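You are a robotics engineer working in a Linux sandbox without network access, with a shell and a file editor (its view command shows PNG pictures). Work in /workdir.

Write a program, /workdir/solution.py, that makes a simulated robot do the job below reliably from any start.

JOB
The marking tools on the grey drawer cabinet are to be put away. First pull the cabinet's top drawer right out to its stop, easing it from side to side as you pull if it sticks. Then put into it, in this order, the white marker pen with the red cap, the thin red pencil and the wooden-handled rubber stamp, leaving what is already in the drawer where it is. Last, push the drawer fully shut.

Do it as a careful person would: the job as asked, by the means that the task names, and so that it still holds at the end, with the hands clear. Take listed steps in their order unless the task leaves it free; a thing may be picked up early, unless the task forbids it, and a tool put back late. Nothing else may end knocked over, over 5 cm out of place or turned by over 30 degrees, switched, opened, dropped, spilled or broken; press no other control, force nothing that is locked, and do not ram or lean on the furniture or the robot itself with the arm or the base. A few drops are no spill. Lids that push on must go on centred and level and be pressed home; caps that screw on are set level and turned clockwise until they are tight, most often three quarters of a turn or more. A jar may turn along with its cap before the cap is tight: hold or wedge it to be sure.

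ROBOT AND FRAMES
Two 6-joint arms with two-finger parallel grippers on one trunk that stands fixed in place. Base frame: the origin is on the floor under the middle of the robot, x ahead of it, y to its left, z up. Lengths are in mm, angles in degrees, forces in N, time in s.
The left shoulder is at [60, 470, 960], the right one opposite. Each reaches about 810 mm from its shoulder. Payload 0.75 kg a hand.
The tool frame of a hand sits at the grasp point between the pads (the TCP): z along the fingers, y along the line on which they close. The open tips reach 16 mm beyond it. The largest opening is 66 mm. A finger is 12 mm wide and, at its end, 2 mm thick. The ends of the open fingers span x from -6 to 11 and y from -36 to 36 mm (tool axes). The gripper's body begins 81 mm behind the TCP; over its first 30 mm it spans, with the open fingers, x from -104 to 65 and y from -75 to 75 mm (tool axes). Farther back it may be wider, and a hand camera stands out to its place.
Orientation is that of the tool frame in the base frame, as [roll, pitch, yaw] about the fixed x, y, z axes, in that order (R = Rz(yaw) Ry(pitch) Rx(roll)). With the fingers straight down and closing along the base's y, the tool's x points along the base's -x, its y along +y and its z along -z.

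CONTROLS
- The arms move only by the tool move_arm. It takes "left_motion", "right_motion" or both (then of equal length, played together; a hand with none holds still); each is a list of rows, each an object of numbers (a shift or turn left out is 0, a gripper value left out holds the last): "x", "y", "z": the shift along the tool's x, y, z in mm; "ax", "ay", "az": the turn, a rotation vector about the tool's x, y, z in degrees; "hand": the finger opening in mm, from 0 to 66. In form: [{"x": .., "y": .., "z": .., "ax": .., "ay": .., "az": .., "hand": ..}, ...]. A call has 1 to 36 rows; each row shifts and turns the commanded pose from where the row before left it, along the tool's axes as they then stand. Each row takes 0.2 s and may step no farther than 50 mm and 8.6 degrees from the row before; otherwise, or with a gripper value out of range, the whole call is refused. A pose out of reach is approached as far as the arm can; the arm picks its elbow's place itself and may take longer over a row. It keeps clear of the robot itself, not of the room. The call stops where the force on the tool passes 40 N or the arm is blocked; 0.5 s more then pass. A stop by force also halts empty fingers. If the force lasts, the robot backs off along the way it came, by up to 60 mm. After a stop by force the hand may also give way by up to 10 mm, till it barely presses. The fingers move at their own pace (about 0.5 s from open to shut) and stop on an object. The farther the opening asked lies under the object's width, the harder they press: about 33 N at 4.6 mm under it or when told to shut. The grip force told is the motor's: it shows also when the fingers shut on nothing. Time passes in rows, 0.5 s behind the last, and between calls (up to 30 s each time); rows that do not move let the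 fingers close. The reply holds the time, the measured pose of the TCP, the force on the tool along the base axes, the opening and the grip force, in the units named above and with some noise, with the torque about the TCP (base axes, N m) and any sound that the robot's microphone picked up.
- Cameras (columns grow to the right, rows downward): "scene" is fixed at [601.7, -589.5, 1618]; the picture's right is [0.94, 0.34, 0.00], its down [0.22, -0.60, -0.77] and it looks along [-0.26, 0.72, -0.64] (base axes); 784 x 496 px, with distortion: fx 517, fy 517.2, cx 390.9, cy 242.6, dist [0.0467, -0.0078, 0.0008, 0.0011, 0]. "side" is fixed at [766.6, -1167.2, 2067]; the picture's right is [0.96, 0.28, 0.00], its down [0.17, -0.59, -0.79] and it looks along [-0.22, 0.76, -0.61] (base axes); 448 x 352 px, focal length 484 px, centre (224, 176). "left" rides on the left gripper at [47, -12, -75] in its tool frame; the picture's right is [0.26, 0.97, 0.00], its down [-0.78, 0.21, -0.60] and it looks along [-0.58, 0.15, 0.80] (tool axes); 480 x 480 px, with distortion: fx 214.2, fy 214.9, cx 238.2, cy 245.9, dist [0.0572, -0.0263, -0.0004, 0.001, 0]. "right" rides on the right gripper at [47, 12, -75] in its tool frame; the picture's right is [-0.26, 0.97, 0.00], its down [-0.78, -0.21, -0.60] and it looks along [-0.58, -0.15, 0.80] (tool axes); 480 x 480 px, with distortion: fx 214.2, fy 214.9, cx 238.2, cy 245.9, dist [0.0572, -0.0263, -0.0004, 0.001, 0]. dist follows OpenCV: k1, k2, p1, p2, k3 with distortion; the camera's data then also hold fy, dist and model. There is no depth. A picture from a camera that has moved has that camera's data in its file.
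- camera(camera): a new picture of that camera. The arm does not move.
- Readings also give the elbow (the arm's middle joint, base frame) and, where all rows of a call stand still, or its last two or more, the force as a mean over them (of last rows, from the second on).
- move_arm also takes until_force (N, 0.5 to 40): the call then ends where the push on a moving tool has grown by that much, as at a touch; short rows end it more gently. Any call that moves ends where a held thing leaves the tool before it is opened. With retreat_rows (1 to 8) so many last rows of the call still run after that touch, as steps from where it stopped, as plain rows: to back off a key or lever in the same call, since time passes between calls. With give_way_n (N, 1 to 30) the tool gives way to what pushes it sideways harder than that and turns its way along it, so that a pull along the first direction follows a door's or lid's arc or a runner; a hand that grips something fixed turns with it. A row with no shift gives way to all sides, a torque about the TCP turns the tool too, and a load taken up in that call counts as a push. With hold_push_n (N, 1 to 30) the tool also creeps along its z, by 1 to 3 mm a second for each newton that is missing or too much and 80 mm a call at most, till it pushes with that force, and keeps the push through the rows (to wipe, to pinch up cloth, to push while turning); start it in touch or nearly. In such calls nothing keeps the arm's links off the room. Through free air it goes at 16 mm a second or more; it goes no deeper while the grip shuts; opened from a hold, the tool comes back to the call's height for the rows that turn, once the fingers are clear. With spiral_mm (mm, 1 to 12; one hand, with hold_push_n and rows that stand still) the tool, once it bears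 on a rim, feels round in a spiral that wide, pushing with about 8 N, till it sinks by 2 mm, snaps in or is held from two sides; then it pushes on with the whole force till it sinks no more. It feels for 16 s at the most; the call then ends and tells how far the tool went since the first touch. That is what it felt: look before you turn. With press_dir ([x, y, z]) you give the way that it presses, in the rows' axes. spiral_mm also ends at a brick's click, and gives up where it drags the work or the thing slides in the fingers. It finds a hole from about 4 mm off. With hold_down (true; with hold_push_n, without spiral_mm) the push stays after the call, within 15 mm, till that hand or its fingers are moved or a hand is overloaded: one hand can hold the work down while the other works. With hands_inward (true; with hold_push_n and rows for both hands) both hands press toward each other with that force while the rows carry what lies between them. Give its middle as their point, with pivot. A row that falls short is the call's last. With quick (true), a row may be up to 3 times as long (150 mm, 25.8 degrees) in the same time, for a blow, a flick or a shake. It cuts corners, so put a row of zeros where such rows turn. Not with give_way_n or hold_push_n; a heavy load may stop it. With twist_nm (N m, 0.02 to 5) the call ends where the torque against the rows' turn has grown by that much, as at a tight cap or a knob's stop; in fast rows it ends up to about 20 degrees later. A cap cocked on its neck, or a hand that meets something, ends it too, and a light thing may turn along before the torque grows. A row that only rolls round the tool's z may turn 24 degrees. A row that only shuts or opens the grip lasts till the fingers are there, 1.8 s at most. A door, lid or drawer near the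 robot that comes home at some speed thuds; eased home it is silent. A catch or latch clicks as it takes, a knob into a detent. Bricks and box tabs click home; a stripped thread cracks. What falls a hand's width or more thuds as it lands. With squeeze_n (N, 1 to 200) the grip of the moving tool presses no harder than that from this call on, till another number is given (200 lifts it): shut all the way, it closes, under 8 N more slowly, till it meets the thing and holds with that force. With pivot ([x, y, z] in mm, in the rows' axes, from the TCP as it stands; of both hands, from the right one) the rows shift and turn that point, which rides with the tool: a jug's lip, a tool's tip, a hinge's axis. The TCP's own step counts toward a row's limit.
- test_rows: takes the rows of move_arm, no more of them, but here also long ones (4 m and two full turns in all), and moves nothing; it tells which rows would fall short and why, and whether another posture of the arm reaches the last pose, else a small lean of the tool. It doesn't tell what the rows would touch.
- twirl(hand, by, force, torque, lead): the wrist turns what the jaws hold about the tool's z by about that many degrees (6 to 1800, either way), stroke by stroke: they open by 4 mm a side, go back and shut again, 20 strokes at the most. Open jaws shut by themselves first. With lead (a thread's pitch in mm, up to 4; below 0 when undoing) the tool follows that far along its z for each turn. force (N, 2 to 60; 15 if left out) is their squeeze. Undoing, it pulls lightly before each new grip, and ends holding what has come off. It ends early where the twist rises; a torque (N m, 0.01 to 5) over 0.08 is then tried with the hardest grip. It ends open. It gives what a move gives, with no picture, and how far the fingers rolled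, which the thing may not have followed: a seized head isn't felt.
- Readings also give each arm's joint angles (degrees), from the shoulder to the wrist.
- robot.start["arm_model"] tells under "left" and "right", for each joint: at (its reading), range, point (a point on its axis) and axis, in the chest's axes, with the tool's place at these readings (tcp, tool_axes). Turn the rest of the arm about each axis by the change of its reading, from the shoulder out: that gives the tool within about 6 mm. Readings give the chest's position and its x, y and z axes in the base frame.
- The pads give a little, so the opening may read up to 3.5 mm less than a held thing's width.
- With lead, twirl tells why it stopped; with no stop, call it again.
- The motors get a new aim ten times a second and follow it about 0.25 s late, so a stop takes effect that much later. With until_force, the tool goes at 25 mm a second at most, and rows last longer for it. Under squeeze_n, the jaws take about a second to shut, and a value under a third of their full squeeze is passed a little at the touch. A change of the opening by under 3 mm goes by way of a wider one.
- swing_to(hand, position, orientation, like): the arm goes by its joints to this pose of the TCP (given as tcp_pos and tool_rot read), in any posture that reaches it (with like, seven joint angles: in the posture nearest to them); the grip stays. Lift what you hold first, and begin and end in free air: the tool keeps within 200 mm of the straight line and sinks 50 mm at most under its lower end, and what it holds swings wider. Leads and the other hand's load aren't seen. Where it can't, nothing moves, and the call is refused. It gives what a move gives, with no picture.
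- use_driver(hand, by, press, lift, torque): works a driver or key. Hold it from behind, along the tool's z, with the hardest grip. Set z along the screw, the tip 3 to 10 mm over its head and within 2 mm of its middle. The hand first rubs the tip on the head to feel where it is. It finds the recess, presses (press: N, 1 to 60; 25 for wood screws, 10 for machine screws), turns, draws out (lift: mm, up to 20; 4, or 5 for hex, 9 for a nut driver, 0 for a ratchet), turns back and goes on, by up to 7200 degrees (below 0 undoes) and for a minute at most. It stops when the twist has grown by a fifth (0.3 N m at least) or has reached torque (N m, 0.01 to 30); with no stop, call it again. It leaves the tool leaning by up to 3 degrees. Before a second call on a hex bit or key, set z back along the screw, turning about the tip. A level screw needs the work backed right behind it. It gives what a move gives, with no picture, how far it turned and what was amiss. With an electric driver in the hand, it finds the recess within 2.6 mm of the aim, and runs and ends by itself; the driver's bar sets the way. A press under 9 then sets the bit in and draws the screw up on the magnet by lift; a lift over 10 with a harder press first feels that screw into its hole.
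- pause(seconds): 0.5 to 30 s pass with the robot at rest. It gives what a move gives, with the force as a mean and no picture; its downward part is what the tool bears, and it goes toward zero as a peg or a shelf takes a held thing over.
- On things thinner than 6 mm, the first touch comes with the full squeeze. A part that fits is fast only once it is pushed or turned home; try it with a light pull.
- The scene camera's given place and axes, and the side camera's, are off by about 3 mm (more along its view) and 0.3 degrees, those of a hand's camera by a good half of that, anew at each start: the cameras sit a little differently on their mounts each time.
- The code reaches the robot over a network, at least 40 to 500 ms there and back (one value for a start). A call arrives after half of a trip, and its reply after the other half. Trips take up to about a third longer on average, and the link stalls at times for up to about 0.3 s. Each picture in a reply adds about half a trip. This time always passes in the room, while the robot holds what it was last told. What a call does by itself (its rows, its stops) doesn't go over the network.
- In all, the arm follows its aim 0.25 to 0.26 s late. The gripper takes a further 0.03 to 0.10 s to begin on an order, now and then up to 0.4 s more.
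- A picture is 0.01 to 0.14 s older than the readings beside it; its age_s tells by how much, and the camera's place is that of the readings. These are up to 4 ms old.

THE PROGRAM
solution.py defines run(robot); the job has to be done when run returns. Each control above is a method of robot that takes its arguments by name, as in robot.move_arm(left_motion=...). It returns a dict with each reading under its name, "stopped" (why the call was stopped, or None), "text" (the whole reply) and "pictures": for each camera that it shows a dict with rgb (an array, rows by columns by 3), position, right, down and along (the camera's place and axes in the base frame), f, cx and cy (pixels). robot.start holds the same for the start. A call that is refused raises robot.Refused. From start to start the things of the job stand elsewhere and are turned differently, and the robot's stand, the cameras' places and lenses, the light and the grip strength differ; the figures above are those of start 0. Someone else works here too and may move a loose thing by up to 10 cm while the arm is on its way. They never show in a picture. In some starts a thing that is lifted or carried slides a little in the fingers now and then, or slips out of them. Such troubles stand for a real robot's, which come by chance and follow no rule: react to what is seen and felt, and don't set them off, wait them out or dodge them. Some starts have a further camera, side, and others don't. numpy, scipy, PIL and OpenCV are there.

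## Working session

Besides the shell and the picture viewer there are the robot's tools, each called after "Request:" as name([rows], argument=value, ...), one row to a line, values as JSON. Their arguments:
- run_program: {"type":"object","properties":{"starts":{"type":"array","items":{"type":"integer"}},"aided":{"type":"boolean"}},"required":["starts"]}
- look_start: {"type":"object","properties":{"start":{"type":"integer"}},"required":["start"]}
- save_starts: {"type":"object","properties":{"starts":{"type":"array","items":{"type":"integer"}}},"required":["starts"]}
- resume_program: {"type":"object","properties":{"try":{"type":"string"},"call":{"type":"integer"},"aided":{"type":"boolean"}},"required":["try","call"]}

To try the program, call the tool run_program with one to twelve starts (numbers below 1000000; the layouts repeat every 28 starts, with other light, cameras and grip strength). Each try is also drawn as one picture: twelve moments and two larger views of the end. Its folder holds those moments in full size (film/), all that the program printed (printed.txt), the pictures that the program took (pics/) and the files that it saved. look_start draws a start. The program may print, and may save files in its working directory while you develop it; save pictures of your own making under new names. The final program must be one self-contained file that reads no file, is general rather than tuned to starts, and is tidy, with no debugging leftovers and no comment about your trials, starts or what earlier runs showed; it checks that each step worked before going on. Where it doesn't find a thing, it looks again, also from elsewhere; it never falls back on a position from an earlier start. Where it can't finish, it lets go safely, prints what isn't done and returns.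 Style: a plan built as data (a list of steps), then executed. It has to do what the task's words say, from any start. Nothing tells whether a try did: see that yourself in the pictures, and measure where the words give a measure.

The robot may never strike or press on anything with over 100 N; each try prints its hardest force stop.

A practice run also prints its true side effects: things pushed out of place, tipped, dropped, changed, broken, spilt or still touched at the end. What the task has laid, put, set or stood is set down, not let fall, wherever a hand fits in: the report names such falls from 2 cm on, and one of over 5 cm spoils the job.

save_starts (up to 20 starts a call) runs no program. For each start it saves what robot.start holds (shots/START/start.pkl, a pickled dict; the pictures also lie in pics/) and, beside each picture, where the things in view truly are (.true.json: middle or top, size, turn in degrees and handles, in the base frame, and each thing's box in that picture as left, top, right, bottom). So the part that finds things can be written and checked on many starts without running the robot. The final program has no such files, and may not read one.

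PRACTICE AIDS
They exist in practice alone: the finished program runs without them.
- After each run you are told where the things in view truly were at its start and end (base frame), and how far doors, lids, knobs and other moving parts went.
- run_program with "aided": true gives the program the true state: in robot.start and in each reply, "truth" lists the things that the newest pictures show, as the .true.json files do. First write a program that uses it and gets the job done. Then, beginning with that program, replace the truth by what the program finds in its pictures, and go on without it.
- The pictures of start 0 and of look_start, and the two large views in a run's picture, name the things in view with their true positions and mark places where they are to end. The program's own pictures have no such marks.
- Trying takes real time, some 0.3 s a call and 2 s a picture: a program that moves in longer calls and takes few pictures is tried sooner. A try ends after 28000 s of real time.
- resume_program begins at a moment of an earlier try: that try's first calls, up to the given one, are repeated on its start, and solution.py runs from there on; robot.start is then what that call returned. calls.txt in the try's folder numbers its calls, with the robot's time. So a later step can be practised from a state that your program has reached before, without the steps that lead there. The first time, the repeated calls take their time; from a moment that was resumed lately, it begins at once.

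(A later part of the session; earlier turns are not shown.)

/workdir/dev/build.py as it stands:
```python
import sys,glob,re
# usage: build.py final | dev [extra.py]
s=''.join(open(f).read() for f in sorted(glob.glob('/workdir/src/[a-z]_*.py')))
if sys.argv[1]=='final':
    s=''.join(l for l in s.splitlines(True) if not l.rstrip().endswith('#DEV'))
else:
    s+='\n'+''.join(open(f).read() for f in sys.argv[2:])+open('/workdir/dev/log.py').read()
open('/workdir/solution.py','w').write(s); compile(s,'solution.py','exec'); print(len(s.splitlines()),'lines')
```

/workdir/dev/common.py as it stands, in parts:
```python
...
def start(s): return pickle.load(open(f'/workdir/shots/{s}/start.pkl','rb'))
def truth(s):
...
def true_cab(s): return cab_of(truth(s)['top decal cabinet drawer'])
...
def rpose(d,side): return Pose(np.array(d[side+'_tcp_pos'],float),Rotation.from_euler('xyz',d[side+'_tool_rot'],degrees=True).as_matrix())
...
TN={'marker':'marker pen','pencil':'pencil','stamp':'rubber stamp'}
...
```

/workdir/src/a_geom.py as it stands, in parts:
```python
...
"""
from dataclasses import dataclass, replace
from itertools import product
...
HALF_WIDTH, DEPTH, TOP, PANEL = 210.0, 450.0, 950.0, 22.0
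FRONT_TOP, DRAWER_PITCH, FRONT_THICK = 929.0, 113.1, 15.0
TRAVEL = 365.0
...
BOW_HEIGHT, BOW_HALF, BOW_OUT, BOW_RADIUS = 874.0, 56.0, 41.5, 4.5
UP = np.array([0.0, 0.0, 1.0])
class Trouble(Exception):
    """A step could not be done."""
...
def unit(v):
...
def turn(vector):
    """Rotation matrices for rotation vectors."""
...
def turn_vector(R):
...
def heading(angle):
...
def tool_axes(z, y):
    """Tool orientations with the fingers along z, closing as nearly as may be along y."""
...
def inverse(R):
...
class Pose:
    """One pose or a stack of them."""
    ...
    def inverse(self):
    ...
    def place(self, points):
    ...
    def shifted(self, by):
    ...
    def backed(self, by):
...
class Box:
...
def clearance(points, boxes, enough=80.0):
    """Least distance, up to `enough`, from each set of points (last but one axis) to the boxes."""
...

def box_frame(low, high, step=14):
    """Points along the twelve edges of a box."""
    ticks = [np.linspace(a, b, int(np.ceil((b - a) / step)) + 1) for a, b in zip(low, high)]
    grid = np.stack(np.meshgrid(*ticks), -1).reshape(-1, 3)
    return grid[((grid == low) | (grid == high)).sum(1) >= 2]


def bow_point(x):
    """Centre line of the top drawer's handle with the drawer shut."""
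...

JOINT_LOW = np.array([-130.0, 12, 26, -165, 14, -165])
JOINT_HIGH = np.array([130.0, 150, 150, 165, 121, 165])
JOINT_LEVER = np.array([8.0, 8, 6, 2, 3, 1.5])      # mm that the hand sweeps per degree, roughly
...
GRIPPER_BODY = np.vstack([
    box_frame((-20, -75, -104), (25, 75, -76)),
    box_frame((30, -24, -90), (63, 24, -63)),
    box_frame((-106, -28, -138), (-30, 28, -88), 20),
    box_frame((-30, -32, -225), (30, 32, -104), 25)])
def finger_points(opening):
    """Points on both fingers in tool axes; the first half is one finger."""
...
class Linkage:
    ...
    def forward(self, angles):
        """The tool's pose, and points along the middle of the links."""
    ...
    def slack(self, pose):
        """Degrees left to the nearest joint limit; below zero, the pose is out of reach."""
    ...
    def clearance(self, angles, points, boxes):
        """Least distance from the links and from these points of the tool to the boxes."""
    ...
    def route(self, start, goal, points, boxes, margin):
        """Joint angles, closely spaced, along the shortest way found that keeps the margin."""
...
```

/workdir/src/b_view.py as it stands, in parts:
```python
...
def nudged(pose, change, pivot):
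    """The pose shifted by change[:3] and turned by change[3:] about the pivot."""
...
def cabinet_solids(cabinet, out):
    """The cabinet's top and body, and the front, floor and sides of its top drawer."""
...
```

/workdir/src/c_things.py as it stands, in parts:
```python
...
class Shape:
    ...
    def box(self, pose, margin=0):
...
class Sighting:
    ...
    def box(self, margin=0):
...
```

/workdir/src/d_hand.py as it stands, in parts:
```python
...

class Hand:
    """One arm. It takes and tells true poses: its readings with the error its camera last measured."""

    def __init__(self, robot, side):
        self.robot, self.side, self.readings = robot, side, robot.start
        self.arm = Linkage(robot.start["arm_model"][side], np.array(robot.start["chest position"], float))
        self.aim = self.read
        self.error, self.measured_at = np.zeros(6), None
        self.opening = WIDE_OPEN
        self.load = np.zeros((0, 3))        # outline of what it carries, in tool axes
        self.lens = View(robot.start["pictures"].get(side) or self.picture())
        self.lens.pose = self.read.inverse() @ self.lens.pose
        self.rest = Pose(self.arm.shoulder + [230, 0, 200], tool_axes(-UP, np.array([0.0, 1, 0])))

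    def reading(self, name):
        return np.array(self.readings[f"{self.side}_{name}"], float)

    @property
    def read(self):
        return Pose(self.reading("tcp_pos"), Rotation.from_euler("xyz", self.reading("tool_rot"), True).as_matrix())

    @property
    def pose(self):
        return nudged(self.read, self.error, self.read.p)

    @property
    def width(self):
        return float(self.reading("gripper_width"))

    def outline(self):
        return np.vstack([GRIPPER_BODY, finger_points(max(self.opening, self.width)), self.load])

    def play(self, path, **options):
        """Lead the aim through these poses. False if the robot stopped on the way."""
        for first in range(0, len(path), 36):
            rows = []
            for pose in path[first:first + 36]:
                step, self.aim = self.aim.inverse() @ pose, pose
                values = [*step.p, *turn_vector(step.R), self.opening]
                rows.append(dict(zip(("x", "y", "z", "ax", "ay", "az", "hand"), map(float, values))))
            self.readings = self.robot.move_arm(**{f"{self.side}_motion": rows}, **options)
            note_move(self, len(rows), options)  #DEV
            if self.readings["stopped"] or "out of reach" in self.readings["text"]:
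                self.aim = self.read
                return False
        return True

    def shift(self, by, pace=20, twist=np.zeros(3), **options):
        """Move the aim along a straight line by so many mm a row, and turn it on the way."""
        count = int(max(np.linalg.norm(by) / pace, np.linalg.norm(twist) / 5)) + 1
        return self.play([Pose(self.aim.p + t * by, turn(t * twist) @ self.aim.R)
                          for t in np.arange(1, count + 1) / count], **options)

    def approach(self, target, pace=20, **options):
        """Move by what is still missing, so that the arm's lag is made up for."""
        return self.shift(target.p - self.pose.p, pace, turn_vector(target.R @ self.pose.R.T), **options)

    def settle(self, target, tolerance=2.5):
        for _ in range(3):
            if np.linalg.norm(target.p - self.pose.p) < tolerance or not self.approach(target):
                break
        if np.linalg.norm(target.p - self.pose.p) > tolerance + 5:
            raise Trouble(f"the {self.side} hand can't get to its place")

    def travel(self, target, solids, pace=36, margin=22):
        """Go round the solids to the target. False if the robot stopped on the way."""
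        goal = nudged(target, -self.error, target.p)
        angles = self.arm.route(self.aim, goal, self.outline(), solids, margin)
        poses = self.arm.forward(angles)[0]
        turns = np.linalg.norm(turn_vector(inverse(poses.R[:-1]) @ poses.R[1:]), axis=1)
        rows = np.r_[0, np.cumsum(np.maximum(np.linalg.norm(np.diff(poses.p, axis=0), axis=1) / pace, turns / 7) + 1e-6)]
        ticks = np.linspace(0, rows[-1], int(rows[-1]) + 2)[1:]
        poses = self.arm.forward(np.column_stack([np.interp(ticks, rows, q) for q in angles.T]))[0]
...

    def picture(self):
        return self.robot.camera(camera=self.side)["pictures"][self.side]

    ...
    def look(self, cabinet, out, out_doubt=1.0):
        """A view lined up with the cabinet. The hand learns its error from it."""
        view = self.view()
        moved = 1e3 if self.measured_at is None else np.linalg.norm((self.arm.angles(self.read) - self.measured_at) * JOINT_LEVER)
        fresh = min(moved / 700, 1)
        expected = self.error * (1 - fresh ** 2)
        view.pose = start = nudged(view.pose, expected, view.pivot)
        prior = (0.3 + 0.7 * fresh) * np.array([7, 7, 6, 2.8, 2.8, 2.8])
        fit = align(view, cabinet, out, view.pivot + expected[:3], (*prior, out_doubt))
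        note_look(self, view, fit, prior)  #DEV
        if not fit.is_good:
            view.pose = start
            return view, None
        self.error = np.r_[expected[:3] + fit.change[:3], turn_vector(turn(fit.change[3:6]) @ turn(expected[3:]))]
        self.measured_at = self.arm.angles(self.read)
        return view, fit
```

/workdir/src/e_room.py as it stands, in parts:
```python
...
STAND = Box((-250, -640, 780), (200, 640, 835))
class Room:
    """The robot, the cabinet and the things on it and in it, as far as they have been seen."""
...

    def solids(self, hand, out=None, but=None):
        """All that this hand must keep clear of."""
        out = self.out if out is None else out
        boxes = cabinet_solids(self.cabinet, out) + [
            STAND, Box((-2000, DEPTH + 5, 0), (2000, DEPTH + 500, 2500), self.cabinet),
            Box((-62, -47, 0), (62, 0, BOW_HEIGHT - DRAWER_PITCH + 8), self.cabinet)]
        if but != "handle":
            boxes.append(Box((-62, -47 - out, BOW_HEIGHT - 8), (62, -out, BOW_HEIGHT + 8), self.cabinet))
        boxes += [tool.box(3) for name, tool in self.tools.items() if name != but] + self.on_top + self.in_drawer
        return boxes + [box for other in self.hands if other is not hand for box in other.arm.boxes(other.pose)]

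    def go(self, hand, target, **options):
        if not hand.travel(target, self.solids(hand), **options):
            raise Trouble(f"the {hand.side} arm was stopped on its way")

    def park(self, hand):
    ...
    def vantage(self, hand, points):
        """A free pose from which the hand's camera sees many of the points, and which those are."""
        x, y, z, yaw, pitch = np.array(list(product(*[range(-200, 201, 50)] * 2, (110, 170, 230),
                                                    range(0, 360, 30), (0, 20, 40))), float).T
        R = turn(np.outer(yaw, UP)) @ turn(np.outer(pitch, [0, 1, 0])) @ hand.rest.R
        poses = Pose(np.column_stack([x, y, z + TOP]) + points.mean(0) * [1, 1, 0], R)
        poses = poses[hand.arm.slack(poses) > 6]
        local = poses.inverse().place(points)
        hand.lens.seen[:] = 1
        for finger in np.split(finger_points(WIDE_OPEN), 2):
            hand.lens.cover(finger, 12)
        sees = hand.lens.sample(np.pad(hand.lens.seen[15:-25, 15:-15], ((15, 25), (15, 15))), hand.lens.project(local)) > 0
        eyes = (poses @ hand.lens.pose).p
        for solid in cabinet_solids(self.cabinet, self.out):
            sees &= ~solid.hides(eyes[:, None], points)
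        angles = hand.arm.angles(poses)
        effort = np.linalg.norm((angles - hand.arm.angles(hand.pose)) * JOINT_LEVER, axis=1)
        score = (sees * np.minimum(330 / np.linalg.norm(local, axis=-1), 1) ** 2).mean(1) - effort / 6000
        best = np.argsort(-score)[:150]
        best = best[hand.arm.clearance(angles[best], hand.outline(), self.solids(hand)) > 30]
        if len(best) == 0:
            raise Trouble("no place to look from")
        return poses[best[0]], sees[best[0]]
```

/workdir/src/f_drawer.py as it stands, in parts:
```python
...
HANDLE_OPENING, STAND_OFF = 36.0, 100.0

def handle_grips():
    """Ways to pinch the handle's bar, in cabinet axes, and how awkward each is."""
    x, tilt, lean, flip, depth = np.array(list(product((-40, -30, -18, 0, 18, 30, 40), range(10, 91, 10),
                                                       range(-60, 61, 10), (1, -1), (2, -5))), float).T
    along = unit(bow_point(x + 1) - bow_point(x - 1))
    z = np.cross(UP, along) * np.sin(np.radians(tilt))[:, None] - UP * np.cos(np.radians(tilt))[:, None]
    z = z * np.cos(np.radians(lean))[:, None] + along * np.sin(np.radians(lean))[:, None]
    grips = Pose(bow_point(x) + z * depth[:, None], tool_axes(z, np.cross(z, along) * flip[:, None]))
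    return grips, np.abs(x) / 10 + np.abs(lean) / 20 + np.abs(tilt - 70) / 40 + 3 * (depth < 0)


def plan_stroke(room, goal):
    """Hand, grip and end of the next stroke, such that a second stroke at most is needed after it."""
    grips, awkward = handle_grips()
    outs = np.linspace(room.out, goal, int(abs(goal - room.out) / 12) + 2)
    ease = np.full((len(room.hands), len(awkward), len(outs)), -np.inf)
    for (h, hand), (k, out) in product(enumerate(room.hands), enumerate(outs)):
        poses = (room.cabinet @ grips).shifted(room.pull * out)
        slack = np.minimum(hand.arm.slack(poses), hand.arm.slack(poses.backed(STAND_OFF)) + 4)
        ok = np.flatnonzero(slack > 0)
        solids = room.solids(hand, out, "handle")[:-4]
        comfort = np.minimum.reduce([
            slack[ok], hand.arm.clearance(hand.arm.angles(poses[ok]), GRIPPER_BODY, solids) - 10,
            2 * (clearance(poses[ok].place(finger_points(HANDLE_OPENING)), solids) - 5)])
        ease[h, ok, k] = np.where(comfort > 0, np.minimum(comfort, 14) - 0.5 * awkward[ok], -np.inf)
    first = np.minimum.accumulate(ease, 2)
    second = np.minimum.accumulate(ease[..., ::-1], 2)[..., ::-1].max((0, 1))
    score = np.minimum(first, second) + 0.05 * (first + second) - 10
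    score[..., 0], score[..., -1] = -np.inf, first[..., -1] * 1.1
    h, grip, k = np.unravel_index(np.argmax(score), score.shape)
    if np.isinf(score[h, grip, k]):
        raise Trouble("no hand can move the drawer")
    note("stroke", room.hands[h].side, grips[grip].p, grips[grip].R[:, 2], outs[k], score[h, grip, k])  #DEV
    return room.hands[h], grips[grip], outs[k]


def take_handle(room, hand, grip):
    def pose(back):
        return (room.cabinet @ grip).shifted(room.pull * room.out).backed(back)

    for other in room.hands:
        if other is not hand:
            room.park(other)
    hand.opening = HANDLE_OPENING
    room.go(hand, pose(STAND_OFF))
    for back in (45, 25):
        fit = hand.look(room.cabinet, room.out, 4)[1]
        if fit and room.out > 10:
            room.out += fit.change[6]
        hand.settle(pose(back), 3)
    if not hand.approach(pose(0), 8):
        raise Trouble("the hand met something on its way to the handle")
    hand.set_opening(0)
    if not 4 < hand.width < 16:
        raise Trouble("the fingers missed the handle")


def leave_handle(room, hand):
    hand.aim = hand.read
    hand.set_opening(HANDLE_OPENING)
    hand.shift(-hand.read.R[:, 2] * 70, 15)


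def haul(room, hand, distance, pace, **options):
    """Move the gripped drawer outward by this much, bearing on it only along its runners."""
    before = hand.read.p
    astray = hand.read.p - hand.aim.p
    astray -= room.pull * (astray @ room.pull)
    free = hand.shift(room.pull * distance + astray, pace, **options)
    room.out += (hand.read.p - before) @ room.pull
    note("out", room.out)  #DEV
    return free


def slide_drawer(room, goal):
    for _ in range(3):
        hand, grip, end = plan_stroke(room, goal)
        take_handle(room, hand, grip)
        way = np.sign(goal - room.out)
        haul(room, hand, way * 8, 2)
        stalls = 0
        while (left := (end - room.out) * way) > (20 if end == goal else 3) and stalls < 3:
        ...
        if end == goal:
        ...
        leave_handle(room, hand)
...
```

```bash
cd /workdir; python - <<'E'
import pickle,numpy as np
np.set_printoptions(precision=1,suppress=True)
for r in ('009_start3','009_start5'):
    A=pickle.load(open(f'runs/{r}/lag.pkl','rb'))
    for d in A[42:]: print(d[3],d[4]) if d[4][2]<32 else None
d=pickle.load(open('shots/0/start.pkl','rb')); print(d['arm_model']['left'])
E
```

```text
[-31.1  31.5   1.8  -1.9  98.6 -30.4] [-31.1  31.5   1.8  -1.9  98.6 -30.4]
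[-32.2  46.1  32.5  -3.9  80.8 -34.4] [-32.   43.8  32.   -3.8  81.1 -33.5]
[-32.8  43.8  28.6  -4.1  82.5 -34.8] [-32.6  44.1  30.   -4.   82.1 -33.9]
[-32.9  45.6  30.9  -4.1  82.  -35. ] [-32.8  44.4  31.5  -4.1  82.1 -34.3]
[-31.6  32.7   5.6  -1.9  94.8 -30.7] [-31.6  32.7   5.6  -1.9  94.8 -30.7]
[-31.5  32.7   5.3  -1.9  94.7 -30.7] [-31.5  32.7   5.3  -1.9  94.7 -30.7]
[-31.8  37.9  16.7  -2.   88.5 -31.2] [-31.6  35.   14.5  -2.   89.5 -30.7]
[-32.4  40.6  22.6  -2.2  85.3 -31.9] [-32.1  38.2  22.   -2.1  85.6 -31.5]
[-32.6  39.5  19.8  -2.3  87.  -31.9] [-32.2  38.5  19.5  -2.1  87.2 -31.6]
[-31.8  44.8  28.3  -2.8  81.6 -32.6] [-31.9  42.2  27.1  -2.8  82.2 -32.5]
[-32.9  41.   17.7  -1.9  90.7 -28.3] [-32.7  40.6  17.   -2.1  91.1 -28.7]
[-32.6  42.   21.1  -1.8  88.3 -28.1] [-32.7  40.2  18.8  -2.   89.5 -28.3]
[-32.7  40.5  19.4  -1.8  88.4 -28.2] [-32.7  40.1  19.   -2.   88.9 -28.4]
[-31.   33.2   7.8  -2.2  95.8 -29.8] [-31.   33.2   7.8  -2.2  95.8 -29.8]
[-32.3  46.1  32.7  -3.9  80.7 -34.4] [-32.5  44.8  31.9  -4.   81.5 -34.1]
[-32.8  43.9  28.7  -4.1  82.5 -34.9] [-32.9  44.8  28.9  -4.1  82.7 -34.4]
[-32.8  46.6  33.4  -4.1  80.6 -35. ] [-33.   44.8  31.9  -4.3  81.6 -34.6]
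[-32.9  45.7  31.1  -4.1  81.9 -35. ] [-33.1  44.9  30.7  -4.2  82.4 -34.7]
[-32.1  34.3   7.4  -2.5  93.5 -31.8] [-32.1  34.3   7.4  -2.5  93.5 -31.8]
[-31.9  34.    7.5  -2.4  93.4 -31.6] [-31.9  34.    7.5  -2.4  93.4 -31.6]
[-32.2  38.4  17.5  -2.5  87.9 -32.1] [-31.9  37.4  17.9  -2.3  87.7 -31.8]
[-32.8  41.   23.2  -2.8  84.8 -32.8] [-32.7  39.6  22.7  -2.8  85.1 -32.5]
[-32.9  40.   20.4  -2.8  86.5 -32.9] [-32.9  40.   22.1  -2.9  85.8 -32.6]
[-31.8  44.9  28.5  -2.9  81.5 -32.7] [-32.   43.6  28.   -2.9  82.  -32.5]
[-32.9  41.2  17.9  -1.9  90.6 -28.3] [-32.9  43.   20.1  -2.   89.6 -28.4]
[-32.7  42.1  21.3  -1.8  88.2 -28.1] [-32.9  43.1  22.9  -2.   87.4 -28.3]
[-32.8  40.6  19.7  -1.8  88.3 -28.2] [-32.9  42.4  21.8  -2.1  87.5 -28.4]
{'at': [38.23, -1.49, 0.0, 80.25, 0.0, 101.88, 38.11], 'range': [[-175.0, 175.0], [-104.0, 70.0], [0.0, 0.0], [2.0, 178.0], [-175.0, 175.0], [-105.0, 126.0], [-175.0, 175.0]], 'point': [[60.0, 470.0, -48.0], [60.0, 470.0, 0.0], [60.0, 470.0, 0.0], [100.6, 438.0, 301.5], [254.7, 316.6, 340.5], [331.8, 255.9, 360.0], [330.9, 256.6, 255.2]], 'axis': [[0.0, 0.0, -1.0], [0.6188, 0.7856, 0.0], [0.0, 0.0, 0.0], [0.6188, 0.7856, 0.0], [-0.7705, 0.6069, -0.195], [0.6188, 0.7856, 0.0], [0.0087, -0.0068, 0.9999]], 'slides': [False, False, False, False, False, False, False], 'tcp': [330.1, 257.3, 160.2], 'tool_axes': [[-1.0, 0.0012, 0.0079], [0.0013, 1.0, 0.0068], [-0.0079, 0.0068, -0.9999]]}
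```

```bash
cd /workdir; python - <<'E'
s=open('src/d_hand.py').read()
old=s[s.index("    def play(self"):s.index("    def picture(self):")]
new='''    def play(self, path, **options):
        """Lead the aim through these poses. False if the robot stopped on the way."""
        for first in range(0, len(path), 36):
            rows, aims = [], [self.aim, *path[first:first + 36]]
            for before, after in zip(aims, aims[1:]):
                step = before.inverse() @ after
                values = [*step.p, *turn_vector(step.R), self.opening]
                rows.append(dict(zip(("x", "y", "z", "ax", "ay", "az", "hand"), map(float, values))))
            self.readings = self.robot.move_arm(**{f"{self.side}_motion": rows}, **options)
            self.aim, text = aims[-1], self.readings["text"]
            note_move(self, len(rows), options)  #DEV
            if "on the row's line" in text:
                last = aims[min(int(re.search(r"stopped in row (\\d+)", text)[1]), len(rows)) - 1:][:2]
                along = unit(last[1].p - last[0].p + 1e-9)
                self.aim = last[1].shifted(along * (along @ (self.read.p - last[1].p)))
            elif self.readings["stopped"] or "out of reach" in text:
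                self.aim = self.read
            else:
                continue
            self.lean = np.clip((self.arm.angles(self.aim) - self.angles - self.sag) / STICTION, -1, 1)
            return False
        return True

    def follow(self, angles, pace, touching=False, **options):
        """Take the joints through these angles, aiming ahead of them by what friction holds back."""
        aims = [self.arm.angles(self.aim)]
        for before, after in zip(angles, angles[1:]):
            self.lean = np.clip(self.lean + (after - before) / 0.06, -1, 1)
            aims.append(after + self.sag + self.lean * STICTION)
        aims = np.array(aims)
        poses = self.arm.forward(aims)[0]
        turns = np.linalg.norm(turn_vector(inverse(poses.R[:-1]) @ poses.R[1:]), axis=1)
        steps = np.linalg.norm(np.diff(poses.p, axis=0), axis=1)
        rows = np.cumsum(np.r_[0, np.maximum(steps / np.r_[max(pace, 10), np.full(len(steps) - 1, pace)], turns / 6.5) + 1e-6])
        ticks = np.linspace(0, rows[-1], int(rows[-1]) + 2)[1:]
        poses = self.arm.forward(np.column_stack([np.interp(ticks, rows, q) for q in aims.T]))[0]
        free = self.play([poses[k] for k in range(len(ticks))], **options)
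        if free and not touching:
            self.sag = np.clip(self.sag + 0.7 * (angles[-1] - self.angles), -3.5, 3.5)
        return free

    def line(self, target, pace=20, **options):
        """Go straight from where the hand is to the target, by so many mm a row."""
        start, goal = self.read, nudged(target, -self.error, target.p)
        t = np.linspace(0, 1, int(np.linalg.norm(goal.p - start.p) / 2) + 6)[:, None]
        path = Pose(start.p + t * (goal.p - start.p), turn(t * turn_vector(goal.R @ start.R.T)) @ start.R)
        angles = np.unwrap(self.arm.angles(path), period=360, axis=0)
        angles[:, 2] = np.maximum(angles[:, 2], 9)
        free = self.follow(angles, pace, **options)
        note("   miss", target.p - self.pose.p, "sag", self.sag)  #DEV
        return free

    def settle(self, target, tolerance=2.5):
        for _ in range(3):
            if np.linalg.norm(target.p - self.pose.p) < tolerance or not self.line(target):
                break
        if np.linalg.norm(target.p - self.pose.p) > tolerance + 5:
            raise Trouble(f"the {self.side} hand can't get to its place")

    def travel(self, target, solids, pace=36, margin=22):
        """Go round the solids to the target. False if the robot stopped on the way."""
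        goal = nudged(target, -self.error, target.p)
        return self.follow(self.arm.route(self.read, goal, self.outline(), solids, margin), pace)

    def set_opening(self, opening, **options):
        self.opening = opening
        self.play([self.aim] * 2, **options)

'''
s=s.replace(old,new)
s=s.replace('''        self.aim = self.read
        self.error, self.measured_at''','''        self.aim = self.read
        self.sag, self.lean = np.zeros(6), np.zeros(6)      # of each joint's aim; which way friction acts
        self.error, self.measured_at''')
s=s.replace('''    @property
    def pose(self):''','''    @property
    def angles(self):
        return self.arm.angles(self.read)

    @property
    def pose(self):''').replace("self.arm.angles(self.read) - self.measured_at","self.angles - self.measured_at").replace("self.measured_at = self.arm.angles(self.read)","self.measured_at = self.angles")
s=s.replace('''
class Hand:''','''
STICTION = np.array([0.22, 1.0, 0.55, 0.22, 0.3, 0.25])     # degrees by which a joint trails its aim


class Hand:''')
open('src/d_hand.py','w').write(s)
s=open('src/a_geom.py').read()
s=s.replace("from dataclasses import","import re\nfrom dataclasses import").replace("[-130.0, 12, 26, -165","[-160.0, 0, 25, -165").replace("[130.0, 150, 150","[160.0, 150, 150")
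open('src/a_geom.py','w').write(s)
s=open('src/f_drawer.py').read()
s=s.replace("hand.approach(pose(0), 8)","hand.line(pose(0), 8, touching=True)")
old=s[s.index("def leave_handle"):s.index("def slide_drawer")]
new='''def leave_handle(room, hand):
    hand.set_opening(HANDLE_OPENING)
    hand.line(hand.pose.backed(70), 15)


def haul(room, hand, distance, pace, **options):
    """Move the gripped drawer outward by this much, bearing on it only along its runners."""
    before = hand.pose
    free = hand.line(before.shifted(room.pull * distance), pace, touching=True, **options)
    room.out += (hand.pose.p - before.p) @ room.pull
    note("out", room.out)  #DEV
    return free


'''
s=s.replace(old,new)
open('src/f_drawer.py','w').write(s)
E
cat > dev/fake.py <<'E'
exec(open('/workdir/dev/common.py').read())
def note(*a):
    if VERB: print(*[round(float(x),2) if isinstance(x,(float,np.floating)) else x for x in a])
VERB=True
def note_move(*a): pass
def note_look(*a): pass
def note_cabinet(*a): pass
class Fake:
    def __init__(s,n):
        s.start=start(n); s.P={k:rpose(s.start,k) for k in LK}; s.d=dict(s.start); s.rows=0; s.trace=[]
    def move_arm(s,left_motion=None,right_motion=None,**k):
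        side='left' if left_motion else 'right'
        for r in left_motion or right_motion:
            p=np.array([r['x'],r['y'],r['z']]); a=np.array([r['ax'],r['ay'],r['az']])
            assert np.linalg.norm(p)<=50 and np.linalg.norm(a)<=8.6,(p,a)
            s.P[side]=s.P[side]@Pose(p,turn(a)); s.rows+=1; s.trace.append(s.P[side].p)
        s.d=dict(s.d); s.d[side+'_tcp_pos']=s.P[side].p; s.d[side+'_tool_rot']=Rotation.from_matrix(s.P[side].R).as_euler('xyz',True); s.d[side+'_gripper_width']=max(r['hand'],8)
        return s.d
STICTION=STICTION*0+1e-6
Hand.look=lambda s,*a,**k:(None,None)
def tbox(t,m=5): h=np.array(t['size'])/2+m; return Box(-h,h,Pose(np.array(t['centre']),turn(UP*t['yaw'])))
def fakeroom(n):
    room=Room(Fake(n)); room.cabinet=true_cab(n); room.on_top=[tbox(t) for k,t in truth(n).items() if k in TN.values() or 'tape' in k]; return room
E
cat > dev/t14.py <<'E'
exec(open('/workdir/dev/fake.py').read())
_note=note
def note(*a):
    if a[0]=='stroke': _note(*a)
for n in map(int,sys.argv[1:]):
    room=fakeroom(n); t=time.time(); print(n)
    try:
        slide_drawer(room,TRAVEL); room.out=TRAVEL
        for h in room.hands: room.park(h)
        slide_drawer(room,0)
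    except Trouble as e: print('TROUBLE',e)
    print(room.robot.rows,time.time()-t)
E
python dev/t14.py 0 4 6 9 17
```

```text
0
stroke right [-17.5 -39.1 873.7] [ 0.3  1.  -0.2] 365.0 14.0
stroke right [-17.5 -39.1 873.7] [ 0.3  1.  -0.2] 0.0 14.0
316 14.161312103271484
4
stroke right [  0.3 -39.6 873.7] [ 0.2  1.  -0.2] 365.0 14.99
stroke right [  0.3 -39.6 873.7] [ 0.2  1.  -0.2] 0.0 14.99
311 15.220977306365967
6
stroke right [-32.2 -43.3 874. ] [ 0.4  0.9 -0. ] 365.0 6.08
stroke right [-32.2 -43.3 874. ] [ 0.4  0.9 -0. ] 0.0 6.08
320 10.284660339355469
9
stroke left [-34.2 -41.5 874.7] [ 0.8  0.5 -0.1] 35.32 -6.53
stroke right [-38.9 -32.7 874. ] [ 0.5  0.8 -0. ] 365.0 3.43
stroke right [-38.9 -32.7 874. ] [ 0.5  0.8 -0. ] 35.32 -6.53
stroke left [-34.2 -41.5 874.7] [ 0.8  0.5 -0.1] 0.0 4.18
463 15.963886260986328
17
TROUBLE no hand can move the drawer
0 4.807499885559082
```

```bash
cd /workdir; cat > dev/t15.py <<'E'
exec(open('/workdir/dev/fake.py').read())
room=fakeroom(17); hand=room.hands[0]
c=np.array(list(product((-50,-46,-40,-30,-18,0),range(-20,91,10),range(-20,71,10),(1,-1),(2,-5))),float); x,tilt,lean,flip,depth=c.T
along = unit(bow_point(x + 1) - bow_point(x - 1))
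z = np.cross(UP, along) * np.sin(np.radians(tilt))[:, None] - UP * np.cos(np.radians(tilt))[:, None]
z = z * np.cos(np.radians(lean))[:, None] + along * np.sin(np.radians(lean))[:, None]
grips = Pose(bow_point(x) + z * depth[:, None], tool_axes(z, np.cross(z, along) * flip[:, None]))
for out in (365,330,300):
    P=(room.cabinet@grips).shifted(room.pull*out); B=room.solids(hand,out,'handle')
    sl=hand.arm.slack(P); s2=hand.arm.slack(P.backed(100)); b=hand.arm.clearance(hand.arm.angles(P),GRIPPER_BODY,B); f=clearance(P.place(finger_points(36)),B); f2=clearance(P.place(finger_points(26)),B)
    sc=np.minimum.reduce([sl,b-10,2*(f-5)]); o=np.argsort(-sc)[:8]; print(out)
    for i in o: print(c[i],np.array([sl[i],s2[i],b[i],f[i],f2[i]]),hand.arm.angles(P[i]))
E
python dev/t15.py
```

```text
365
[-18.  30.  50.  -1.  -5.] [1.9 6.9 6.2 3.8 8.1] [-14.9  16.   26.9 -57.7  73.7 -55.3]
[-18.  20.  40.  -1.  -5.] [-5.5 -2.4  8.6  2.1  6.8] [-12.2  15.6  19.5 -43.5  76.3 -51.8]
[-30.  80.  50.  -1.  -5.] [-6.2 -9.6  4.3 25.8 26.6] [-19.3   3.2  18.8 -84.5  85.8 -22.9]
[-18.  60.  60.  -1.  -5.] [-5.7 -2.7  3.2 15.8 18.3] [-17.8   6.2  19.3 -77.1  81.3 -37.9]
[-18.  20.  40.   1.  -5.] [-5.5 -2.4  3.2  2.1  6.8] [-12.2  15.6  19.5 -43.5  76.3 128.2]
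[ 0. 20. 50.  1. -5.] [-5.2  4.   2.5  3.9  8.6] [-12.7  13.4  19.8 -53.   73.2 120.2]
[ 0. 10. 40.  1. -5.] [-7.5  1.6  4.8  1.6  6.5] [ -9.7  15.2  17.5 -39.   73.  122.1]
[ 0. 10. 40. -1. -5.] [-7.5  1.6  2.5  1.6  6.5] [ -9.7  15.2  17.5 -39.   73.  -57.9]
330
[-18.  30.  40.  -1.  -5.] [ 4.3  0.7 17.8  8.5 12.8] [-11.9  19.4  29.3 -49.4  77.9 -50.6]
[-18.  50.  50.  -1.  -5.] [ 3.7 -0.3 13.8 16.5 19.7] [-15.2  14.1  28.7 -66.8  82.  -45.2]
[-18.  30.  40.  -1.   2.] [ 4.1  1.5 13.1  6.2 10.5] [-11.4  18.8  29.1 -49.4  77.3 -50.6]
[-18.  90.  60.  -1.  -5.] [ 6.5  4.3 12.4 30.9 30.9] [-16.9   7.1  31.5 -91.3  87.1 -24.4]
[-18.  40.  50.  -1.  -5.] [12.4 13.2 11.5  9.8 13.6] [-14.2  20.   37.4 -63.2  75.1 -54.2]
[-46.  90.  10.  -1.  -5.] [  1.2 -25.   14.   18.3  18.3] [-18.8   4.6  26.2 -87.4  96.6 -21.8]
[-18.  50.  50.  -1.   2.] [ 3.5  0.5 10.9 13.5 16.7] [-14.6  13.7  28.5 -66.9  81.4 -45.1]
[-30.  60.  40.  -1.  -5.] [ 5.  -2.8 10.9 19.7 22.1] [-16.4  14.1  30.  -68.1  84.7 -35.4]
300
[-18.  40.  40.  -1.  -5.] [10.2  2.8 21.8 15.5 19.3] [-11.6  20.8  35.2 -55.1  80.8 -48.6]
[-30.  80.  40.  -1.  -5.] [11.7  1.6 19.7 24.6 25.4] [-16.2  12.3  36.7 -81.3  90.8 -31.2]
[ 0. 40. 50. -1. -5.] [12.  10.9 19.5 14.8 18.7] [-11.3  19.8  37.  -62.7  77.1 -55.1]
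[-40.  80.  20.  -1.  -5.] [ 9.4 -9.2 21.1 20.2 20.9] [-16.7  11.8  34.4 -78.   94.2 -27.1]
[-18.  40.  40.  -1.   2.] [10.3  3.8 18.8 12.5 16.3] [-11.1  20.4  35.3 -55.3  80.1 -48.6]
[-30.  90.  40.  -1.   2.] [ 8.3 -3.5 20.  23.9 23.9] [-15.7   8.3  33.9 -88.2  93.8 -25.7]
[-30.  90.  40.  -1.  -5.] [ 8.1 -5.4 23.9 27.8 27.8] [-16.4   8.1  33.5 -87.9  94.5 -25.5]
[-18.  70.  50.  -1.  -5.] [ 7.9 -1.6 20.2 23.7 25.4] [-15.   12.2  32.9 -77.   88.4 -36.4]
```

```bash
cd /workdir; python - <<'E'
s=open('src/f_drawer.py').read()
old=s[s.index("def handle_grips"):s.index("def plan_stroke")]
new='''def drawer_grips():
    """Ways to pinch the handle's bar or the top of the front, in cabinet axes, and how awkward each is."""
    x, tilt, lean, flip, depth = options((-40, -30, -18, 0, 18, 30, 40), range(10, 91, 10),
                                         range(-60, 61, 10), (1, -1), (2, -5))
    places, along = bow_point(x), unit(bow_point(x + 1) - bow_point(x - 1))
    awkward = np.abs(x) / 20 + np.abs(lean) / 40 + np.abs(tilt - 70) / 80 + 1.5 * (depth < 0)
    bar = pinch(places, along, tilt, lean, flip).backed(-depth[:, None])
    x, lean, flip = options(range(-140, 141, 70), range(-30, 31, 15), (1, -1))
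    places = np.outer(x, [1, 0, 0]) + [0, FRONT_THICK / 2, FRONT_TOP - 8]
    front = pinch(places, heading(0 * x), 0 * x, lean, flip)
    return (Pose(np.vstack([bar.p, front.p]), np.vstack([bar.R, front.R])),
            np.r_[awkward, 7 + np.abs(x) / 100 + np.abs(lean) / 40])


'''
s=s.replace(old,new).replace("handle_grips()","drawer_grips()").replace("- 0.5 * awkward[ok]","- awkward[ok]").replace('room.solids(hand, out, "handle")[:-4]','room.fixtures(out, "handle")').replace("4 < hand.width < 16","4 < hand.width < 22")
open('src/f_drawer.py','w').write(s)
s=open('src/a_geom.py').read()
s=s.replace('''def box_frame(''','''def options(*choices):
    """Every combination of the choices, as one array for each."""
    return np.array(list(product(*choices)), float).T


def pinch(places, along, tilt, lean, flip):
    """Tool poses that close across a level line: from above, tilted about the line and leant along it."""
    tilt, lean = np.radians(tilt)[:, None], np.radians(lean)[:, None]
    z = (np.cross(UP, along) * np.sin(tilt) - UP * np.cos(tilt)) * np.cos(lean) + along * np.sin(lean)
    return Pose(places, tool_axes(z, np.cross(z, along) * flip[:, None]))


def box_frame(''')
open('src/a_geom.py','w').write(s)
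s=open('src/e_room.py').read()
old=s[s.index("    def solids(self"):s.index("    def go(self")]
new='''    def fixtures(self, out, but=None):
        """All that stands in the room with the drawer so far out, but for one thing."""
        boxes = cabinet_solids(self.cabinet, out) + [
            STAND, Box((-2000, DEPTH + 5, 0), (2000, DEPTH + 500, 2500), self.cabinet),
            Box((-62, -47, 0), (62, 0, BOW_HEIGHT - DRAWER_PITCH + 8), self.cabinet)]
        if but != "handle":
            boxes.append(Box((-62, -47 - out, BOW_HEIGHT - 8), (62, -out, BOW_HEIGHT + 8), self.cabinet))
        return boxes + [tool.box(3) for name, tool in self.tools.items() if name != but] + self.on_top + self.in_drawer

    def solids(self, hand, but=None):
        """All that this hand must keep clear of."""
        others = [box for other in self.hands if other is not hand for box in other.arm.boxes(other.pose)]
        return self.fixtures(self.out, but) + others

'''
s=s.replace(old,new).replace('''np.array(list(product(*[range(-200, 201, 50)] * 2, (110, 170, 230),
                                                    range(0, 360, 30), (0, 20, 40))), float).T''','''options(*[range(-200, 201, 50)] * 2, (110, 170, 230), range(0, 360, 30), (0, 20, 40))''')
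open('src/e_room.py','w').write(s)
E
python dev/t14.py 0 6 9 17; python dev/build.py dev dev/x1.py
```

```text
0
stroke right [-17.5 -39.1 873.7] [ 0.3  1.  -0.2] 365.0 14.0
stroke right [-17.5 -39.1 873.7] [ 0.3  1.  -0.2] 0.0 14.0
316 13.684385061264038
6
stroke right [-32.2 -43.3 874. ] [ 0.4  0.9 -0. ] 365.0 6.08
stroke right [-32.2 -43.3 874. ] [ 0.4  0.9 -0. ] 0.0 6.08
320 10.832403898239136
9
stroke left [-34.2 -41.5 874.7] [ 0.8  0.5 -0.1] 35.32 -6.53
stroke right [-38.9 -32.7 874. ] [ 0.5  0.8 -0. ] 365.0 3.43
stroke right [-38.9 -32.7 874. ] [ 0.5  0.8 -0. ] 35.32 -6.53
stroke left [-34.2 -41.5 874.7] [ 0.8  0.5 -0.1] 0.0 4.18
463 15.84206771850586
17
stroke left [  0.7 -39.7 873.4] [ 0.3  0.9 -0.3] 70.65 -6.25
stroke left [-70.    7.5 921. ] [ 0.3 -0.  -1. ] 365.0 3.22
stroke left [-70.    7.5 921. ] [ 0.3 -0.  -1. ] 82.42 -6.25
stroke left [  0.7 -39.7 873.4] [ 0.3  0.9 -0.3] 0.0 14.85
369 13.923990249633789
1148 lines
```

Request:
run_program(starts=[9,17,2,11], aided=true)

```text
start 9: the program ran to its end; ended at 235 s after 89 calls; force stops 0; side effects: none; picture: runs/010_start9/film.png
truly, at the start (base frame, mm): top decal cabinet drawer middle [600.0, 317.0, 855.0], slid to 0.0 (shut 0.0, open 365.0); marker pen middle [551.0, 283.0, 959.0], turned 90.0 degrees; pencil middle [444.0, 331.0, 954.0], turned 38.0 degrees; rubber stamp middle [443.0, 232.0, 988.0], turned -34.0 degrees
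truly, at the end (base frame, mm): top decal cabinet drawer middle [600.0, 317.0, 855.0], slid to -0.0 (shut 0.0, open 365.0); marker pen middle [551.0, 283.0, 959.0], turned 90.0 degrees; pencil middle [444.0, 331.0, 954.0], turned 38.0 degrees; rubber stamp middle [443.0, 232.0, 988.0], turned -34.0 degrees; second decal cabinet drawer middle [600.0, 317.0, 742.0], slid to 0.0 (shut 0.0, open 365.0); third decal cabinet drawer middle [600.0, 317.0, 628.0], slid to 0.0 (shut 0.0, open 365.0); measuring jug middle [410.0, -760.0, 952.0], turned -130.0 degrees; wad of backing paper middle [121.0, -722.0, 898.0], turned -90.0 degrees; fourth decal cabinet drawer middle [600.0, 317.0, 515.0], slid to 0.0 (shut 0.0, open 365.0)
truly, parts that move: top decal cabinet drawer slides from 0 (shut) to 365 (open) mm: 0 at the start, 0 to 365 on the way, -0 at the end; second decal cabinet drawer slides from 0 (shut) to 365 (open) mm: 0 at the start, 0 to 0 on the way, 0 at the end; third decal cabinet drawer slides from 0 (shut) to 365 (open) mm: 0 at the start, 0 to 0 on the way, 0 at the end; fourth decal cabinet drawer slides from 0 (shut) to 365 (open) mm: 0 at the start, 0 to 0 on the way, 0 at the end
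open 363.897195976507 365.0
[('large rubber squeegee', array([ -75., -219.,  831.]), -70.0), ('magnifying glass', array([  80., -175.,  837.]), -90.0)]
shut -4.078266659751904 -0.0

start 17: the program ran to its end; ended at 208 s after 89 calls; force stops 1, the hardest at 40 N; side effects: none; picture: runs/010_start17/film.png
truly, at the start (base frame, mm): top decal cabinet drawer middle [341.0, 861.0, 855.0], slid to 0.0 (shut 0.0, open 365.0); marker pen middle [373.0, 882.0, 959.0], turned 146.0 degrees; pencil middle [124.0, 932.0, 954.0], turned -158.0 degrees; rubber stamp middle [272.0, 793.0, 988.0], turned -105.0 degrees
truly, at the end (base frame, mm): top decal cabinet drawer middle [341.0, 861.0, 855.0], slid to -0.0 (shut 0.0, open 365.0); marker pen middle [373.0, 882.0, 959.0], turned 146.0 degrees; pencil middle [124.0, 932.0, 954.0], turned -158.0 degrees; rubber stamp middle [272.0, 793.0, 988.0], turned -105.0 degrees; second decal cabinet drawer middle [341.0, 861.0, 742.0], slid to 0.0 (shut 0.0, open 365.0); third decal cabinet drawer middle [341.0, 861.0, 628.0], slid to 0.0 (shut 0.0, open 365.0); fourth decal cabinet drawer middle [341.0, 861.0, 515.0], slid to 0.0 (shut 0.0, open 365.0)
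truly, parts that move: top decal cabinet drawer slides from 0 (shut) to 365 (open) mm: 0 at the start, 0 to 365 on the way, -0 at the end; second decal cabinet drawer slides from 0 (shut) to 365 (open) mm: 0 at the start, 0 to 0 on the way, 0 at the end; third decal cabinet drawer slides from 0 (shut) to 365 (open) mm: 0 at the start, 0 to 0 on the way, 0 at the end; fourth decal cabinet drawer slides from 0 (shut) to 365 (open) mm: 0 at the start, 0 to 0 on the way, 0 at the end
open 367.4988548740406 365.0
[('large rubber squeegee', array([ -74., -227.,  831.]), -25.0), ('magnifying glass', array([  82., -182.,  837.]), -45.0)]
shut -0.7877616654656769 -0.0

start 2: the program ran to its end; ended at 140 s after 44 calls; force stops 1, the hardest at 40 N; side effects: none; picture: runs/010_start2/film.png
truly, at the start (base frame, mm): top decal cabinet drawer middle [500.0, 317.0, 855.0], slid to 0.0 (shut 0.0, open 365.0); marker pen middle [446.0, 325.0, 959.0], turned -120.0 degrees; pencil middle [354.0, 265.0, 954.0], turned 86.0 degrees; rubber stamp middle [311.0, 240.0, 988.0], turned 81.0 degrees; measuring jug middle [310.0, -760.0, 952.0], turned -130.0 degrees; kettle lid middle [525.0, -777.0, 1095.0], turned to -0.0 degrees (shut 0.0, open 82.0); tape dispenser middle [596.0, 500.0, 986.0], turned -90.0 degrees; kettle switch middle [416.0, -792.0, 918.0], turned to 0.0 degrees (shut 0.0, open 14.0); second decal cabinet drawer middle [500.0, 317.0, 742.0], slid to 0.0 (shut 0.0, open 365.0); kettle middle [515.0, -803.0, 994.0], turned -110.0 degrees
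truly, at the end (base frame, mm): top decal cabinet drawer middle [500.0, 316.0, 855.0], slid to 1.6 (shut 0.0, open 365.0); marker pen middle [446.0, 325.0, 959.0], turned -120.0 degrees; pencil middle [354.0, 265.0, 954.0], turned 86.0 degrees; rubber stamp middle [311.0, 240.0, 988.0], turned 81.0 degrees; large rubber squeegee middle [424.0, 326.0, 831.0], turned -70.0 degrees; second decal cabinet drawer middle [500.0, 317.0, 742.0], slid to 0.0 (shut 0.0, open 365.0); magnifying glass middle [580.0, 371.0, 837.0], turned -90.0 degrees; third decal cabinet drawer middle [500.0, 317.0, 628.0], slid to 0.0 (shut 0.0, open 365.0); tape dispenser middle [596.0, 500.0, 986.0], turned -90.0 degrees; fourth decal cabinet drawer middle [500.0, 317.0, 515.0], slid to 0.0 (shut 0.0, open 365.0)
truly, parts that move: top decal cabinet drawer slides from 0 (shut) to 365 (open) mm: 0 at the start, 0 to 365 on the way, 1.6 at the end; kettle lid turns from 0 (shut) to 82 (open) degrees: -0 at the start, -0 to -0 on the way, -0 at the end; kettle switch turns from 0 (shut) to 14 (open) degrees: 0 at the start, 0 to 0 on the way, 0 at the end; second decal cabinet drawer slides from 0 (shut) to 365 (open) mm: 0 at the start, 0 to 0 on the way, 0 at the end; third decal cabinet drawer slides from 0 (shut) to 365 (open) mm: 0 at the start, 0 to 0 on the way, 0 at the end; fourth decal cabinet drawer slides from 0 (shut) to 365 (open) mm: 0 at the start, 0 to 0 on the way, 0 at the end
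open 367.50015863869015 365.0
[('large rubber squeegee', array([ -76., -228.,  831.]), -70.0), ('magnifying glass', array([  80., -184.,  837.]), -90.0)]
shut -3.1295906264519218 1.6

start 11: the program ran to its end; ended at 96 s after 34 calls; force stops 1, the hardest at 40 N; side effects: none; picture: runs/010_start11/film.png
truly, at the start (base frame, mm): top decal cabinet drawer middle [550.0, 317.0, 855.0], slid to 0.0 (shut 0.0, open 365.0); marker pen middle [590.0, 265.0, 959.0], turned -60.0 degrees; pencil middle [499.0, 353.0, 954.0], turned 74.0 degrees; rubber stamp middle [408.0, 257.0, 988.0], turned -154.0 degrees; second decal cabinet drawer middle [550.0, 317.0, 742.0], slid to 0.0 (shut 0.0, open 365.0)
truly, at the end (base frame, mm): top decal cabinet drawer middle [550.0, 317.0, 855.0], slid to -0.0 (shut 0.0, open 365.0); marker pen middle [590.0, 265.0, 959.0], turned -60.0 degrees; pencil middle [499.0, 353.0, 954.0], turned 74.0 degrees; rubber stamp middle [408.0, 257.0, 988.0], turned -154.0 degrees; second decal cabinet drawer middle [550.0, 317.0, 742.0], slid to 0.0 (shut 0.0, open 365.0); third decal cabinet drawer middle [550.0, 317.0, 628.0], slid to 0.0 (shut 0.0, open 365.0); measuring jug middle [360.0, -760.0, 952.0], turned -130.0 degrees; kettle lid middle [575.0, -777.0, 1095.0], turned to -0.0 degrees (shut 0.0, open 82.0); fourth decal cabinet drawer middle [550.0, 317.0, 515.0], slid to 0.0 (shut 0.0, open 365.0); wad of backing paper middle [71.0, -722.0, 898.0], turned -90.0 degrees
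truly, parts that move: top decal cabinet drawer slides from 0 (shut) to 365 (open) mm: 0 at the start, 0 to 9.8 on the way, -0 at the end; second decal cabinet drawer slides from 0 (shut) to 365 (open) mm: 0 at the start, 0 to 0 on the way, 0 at the end; third decal cabinet drawer slides from 0 (shut) to 365 (open) mm: 0 at the start, 0 to 0 on the way, 0 at the end; fourth decal cabinet drawer slides from 0 (shut) to 365 (open) mm: 0 at the start, 0 to 0 on the way, 0 at the end; kettle lid turns from 0 (shut) to 82 (open) degrees: -0 at the start, -0 to -0 on the way, -0 at the end
open 10.099272893112262 9.8
[]
shut -0.37155432675181166 -0.0
```

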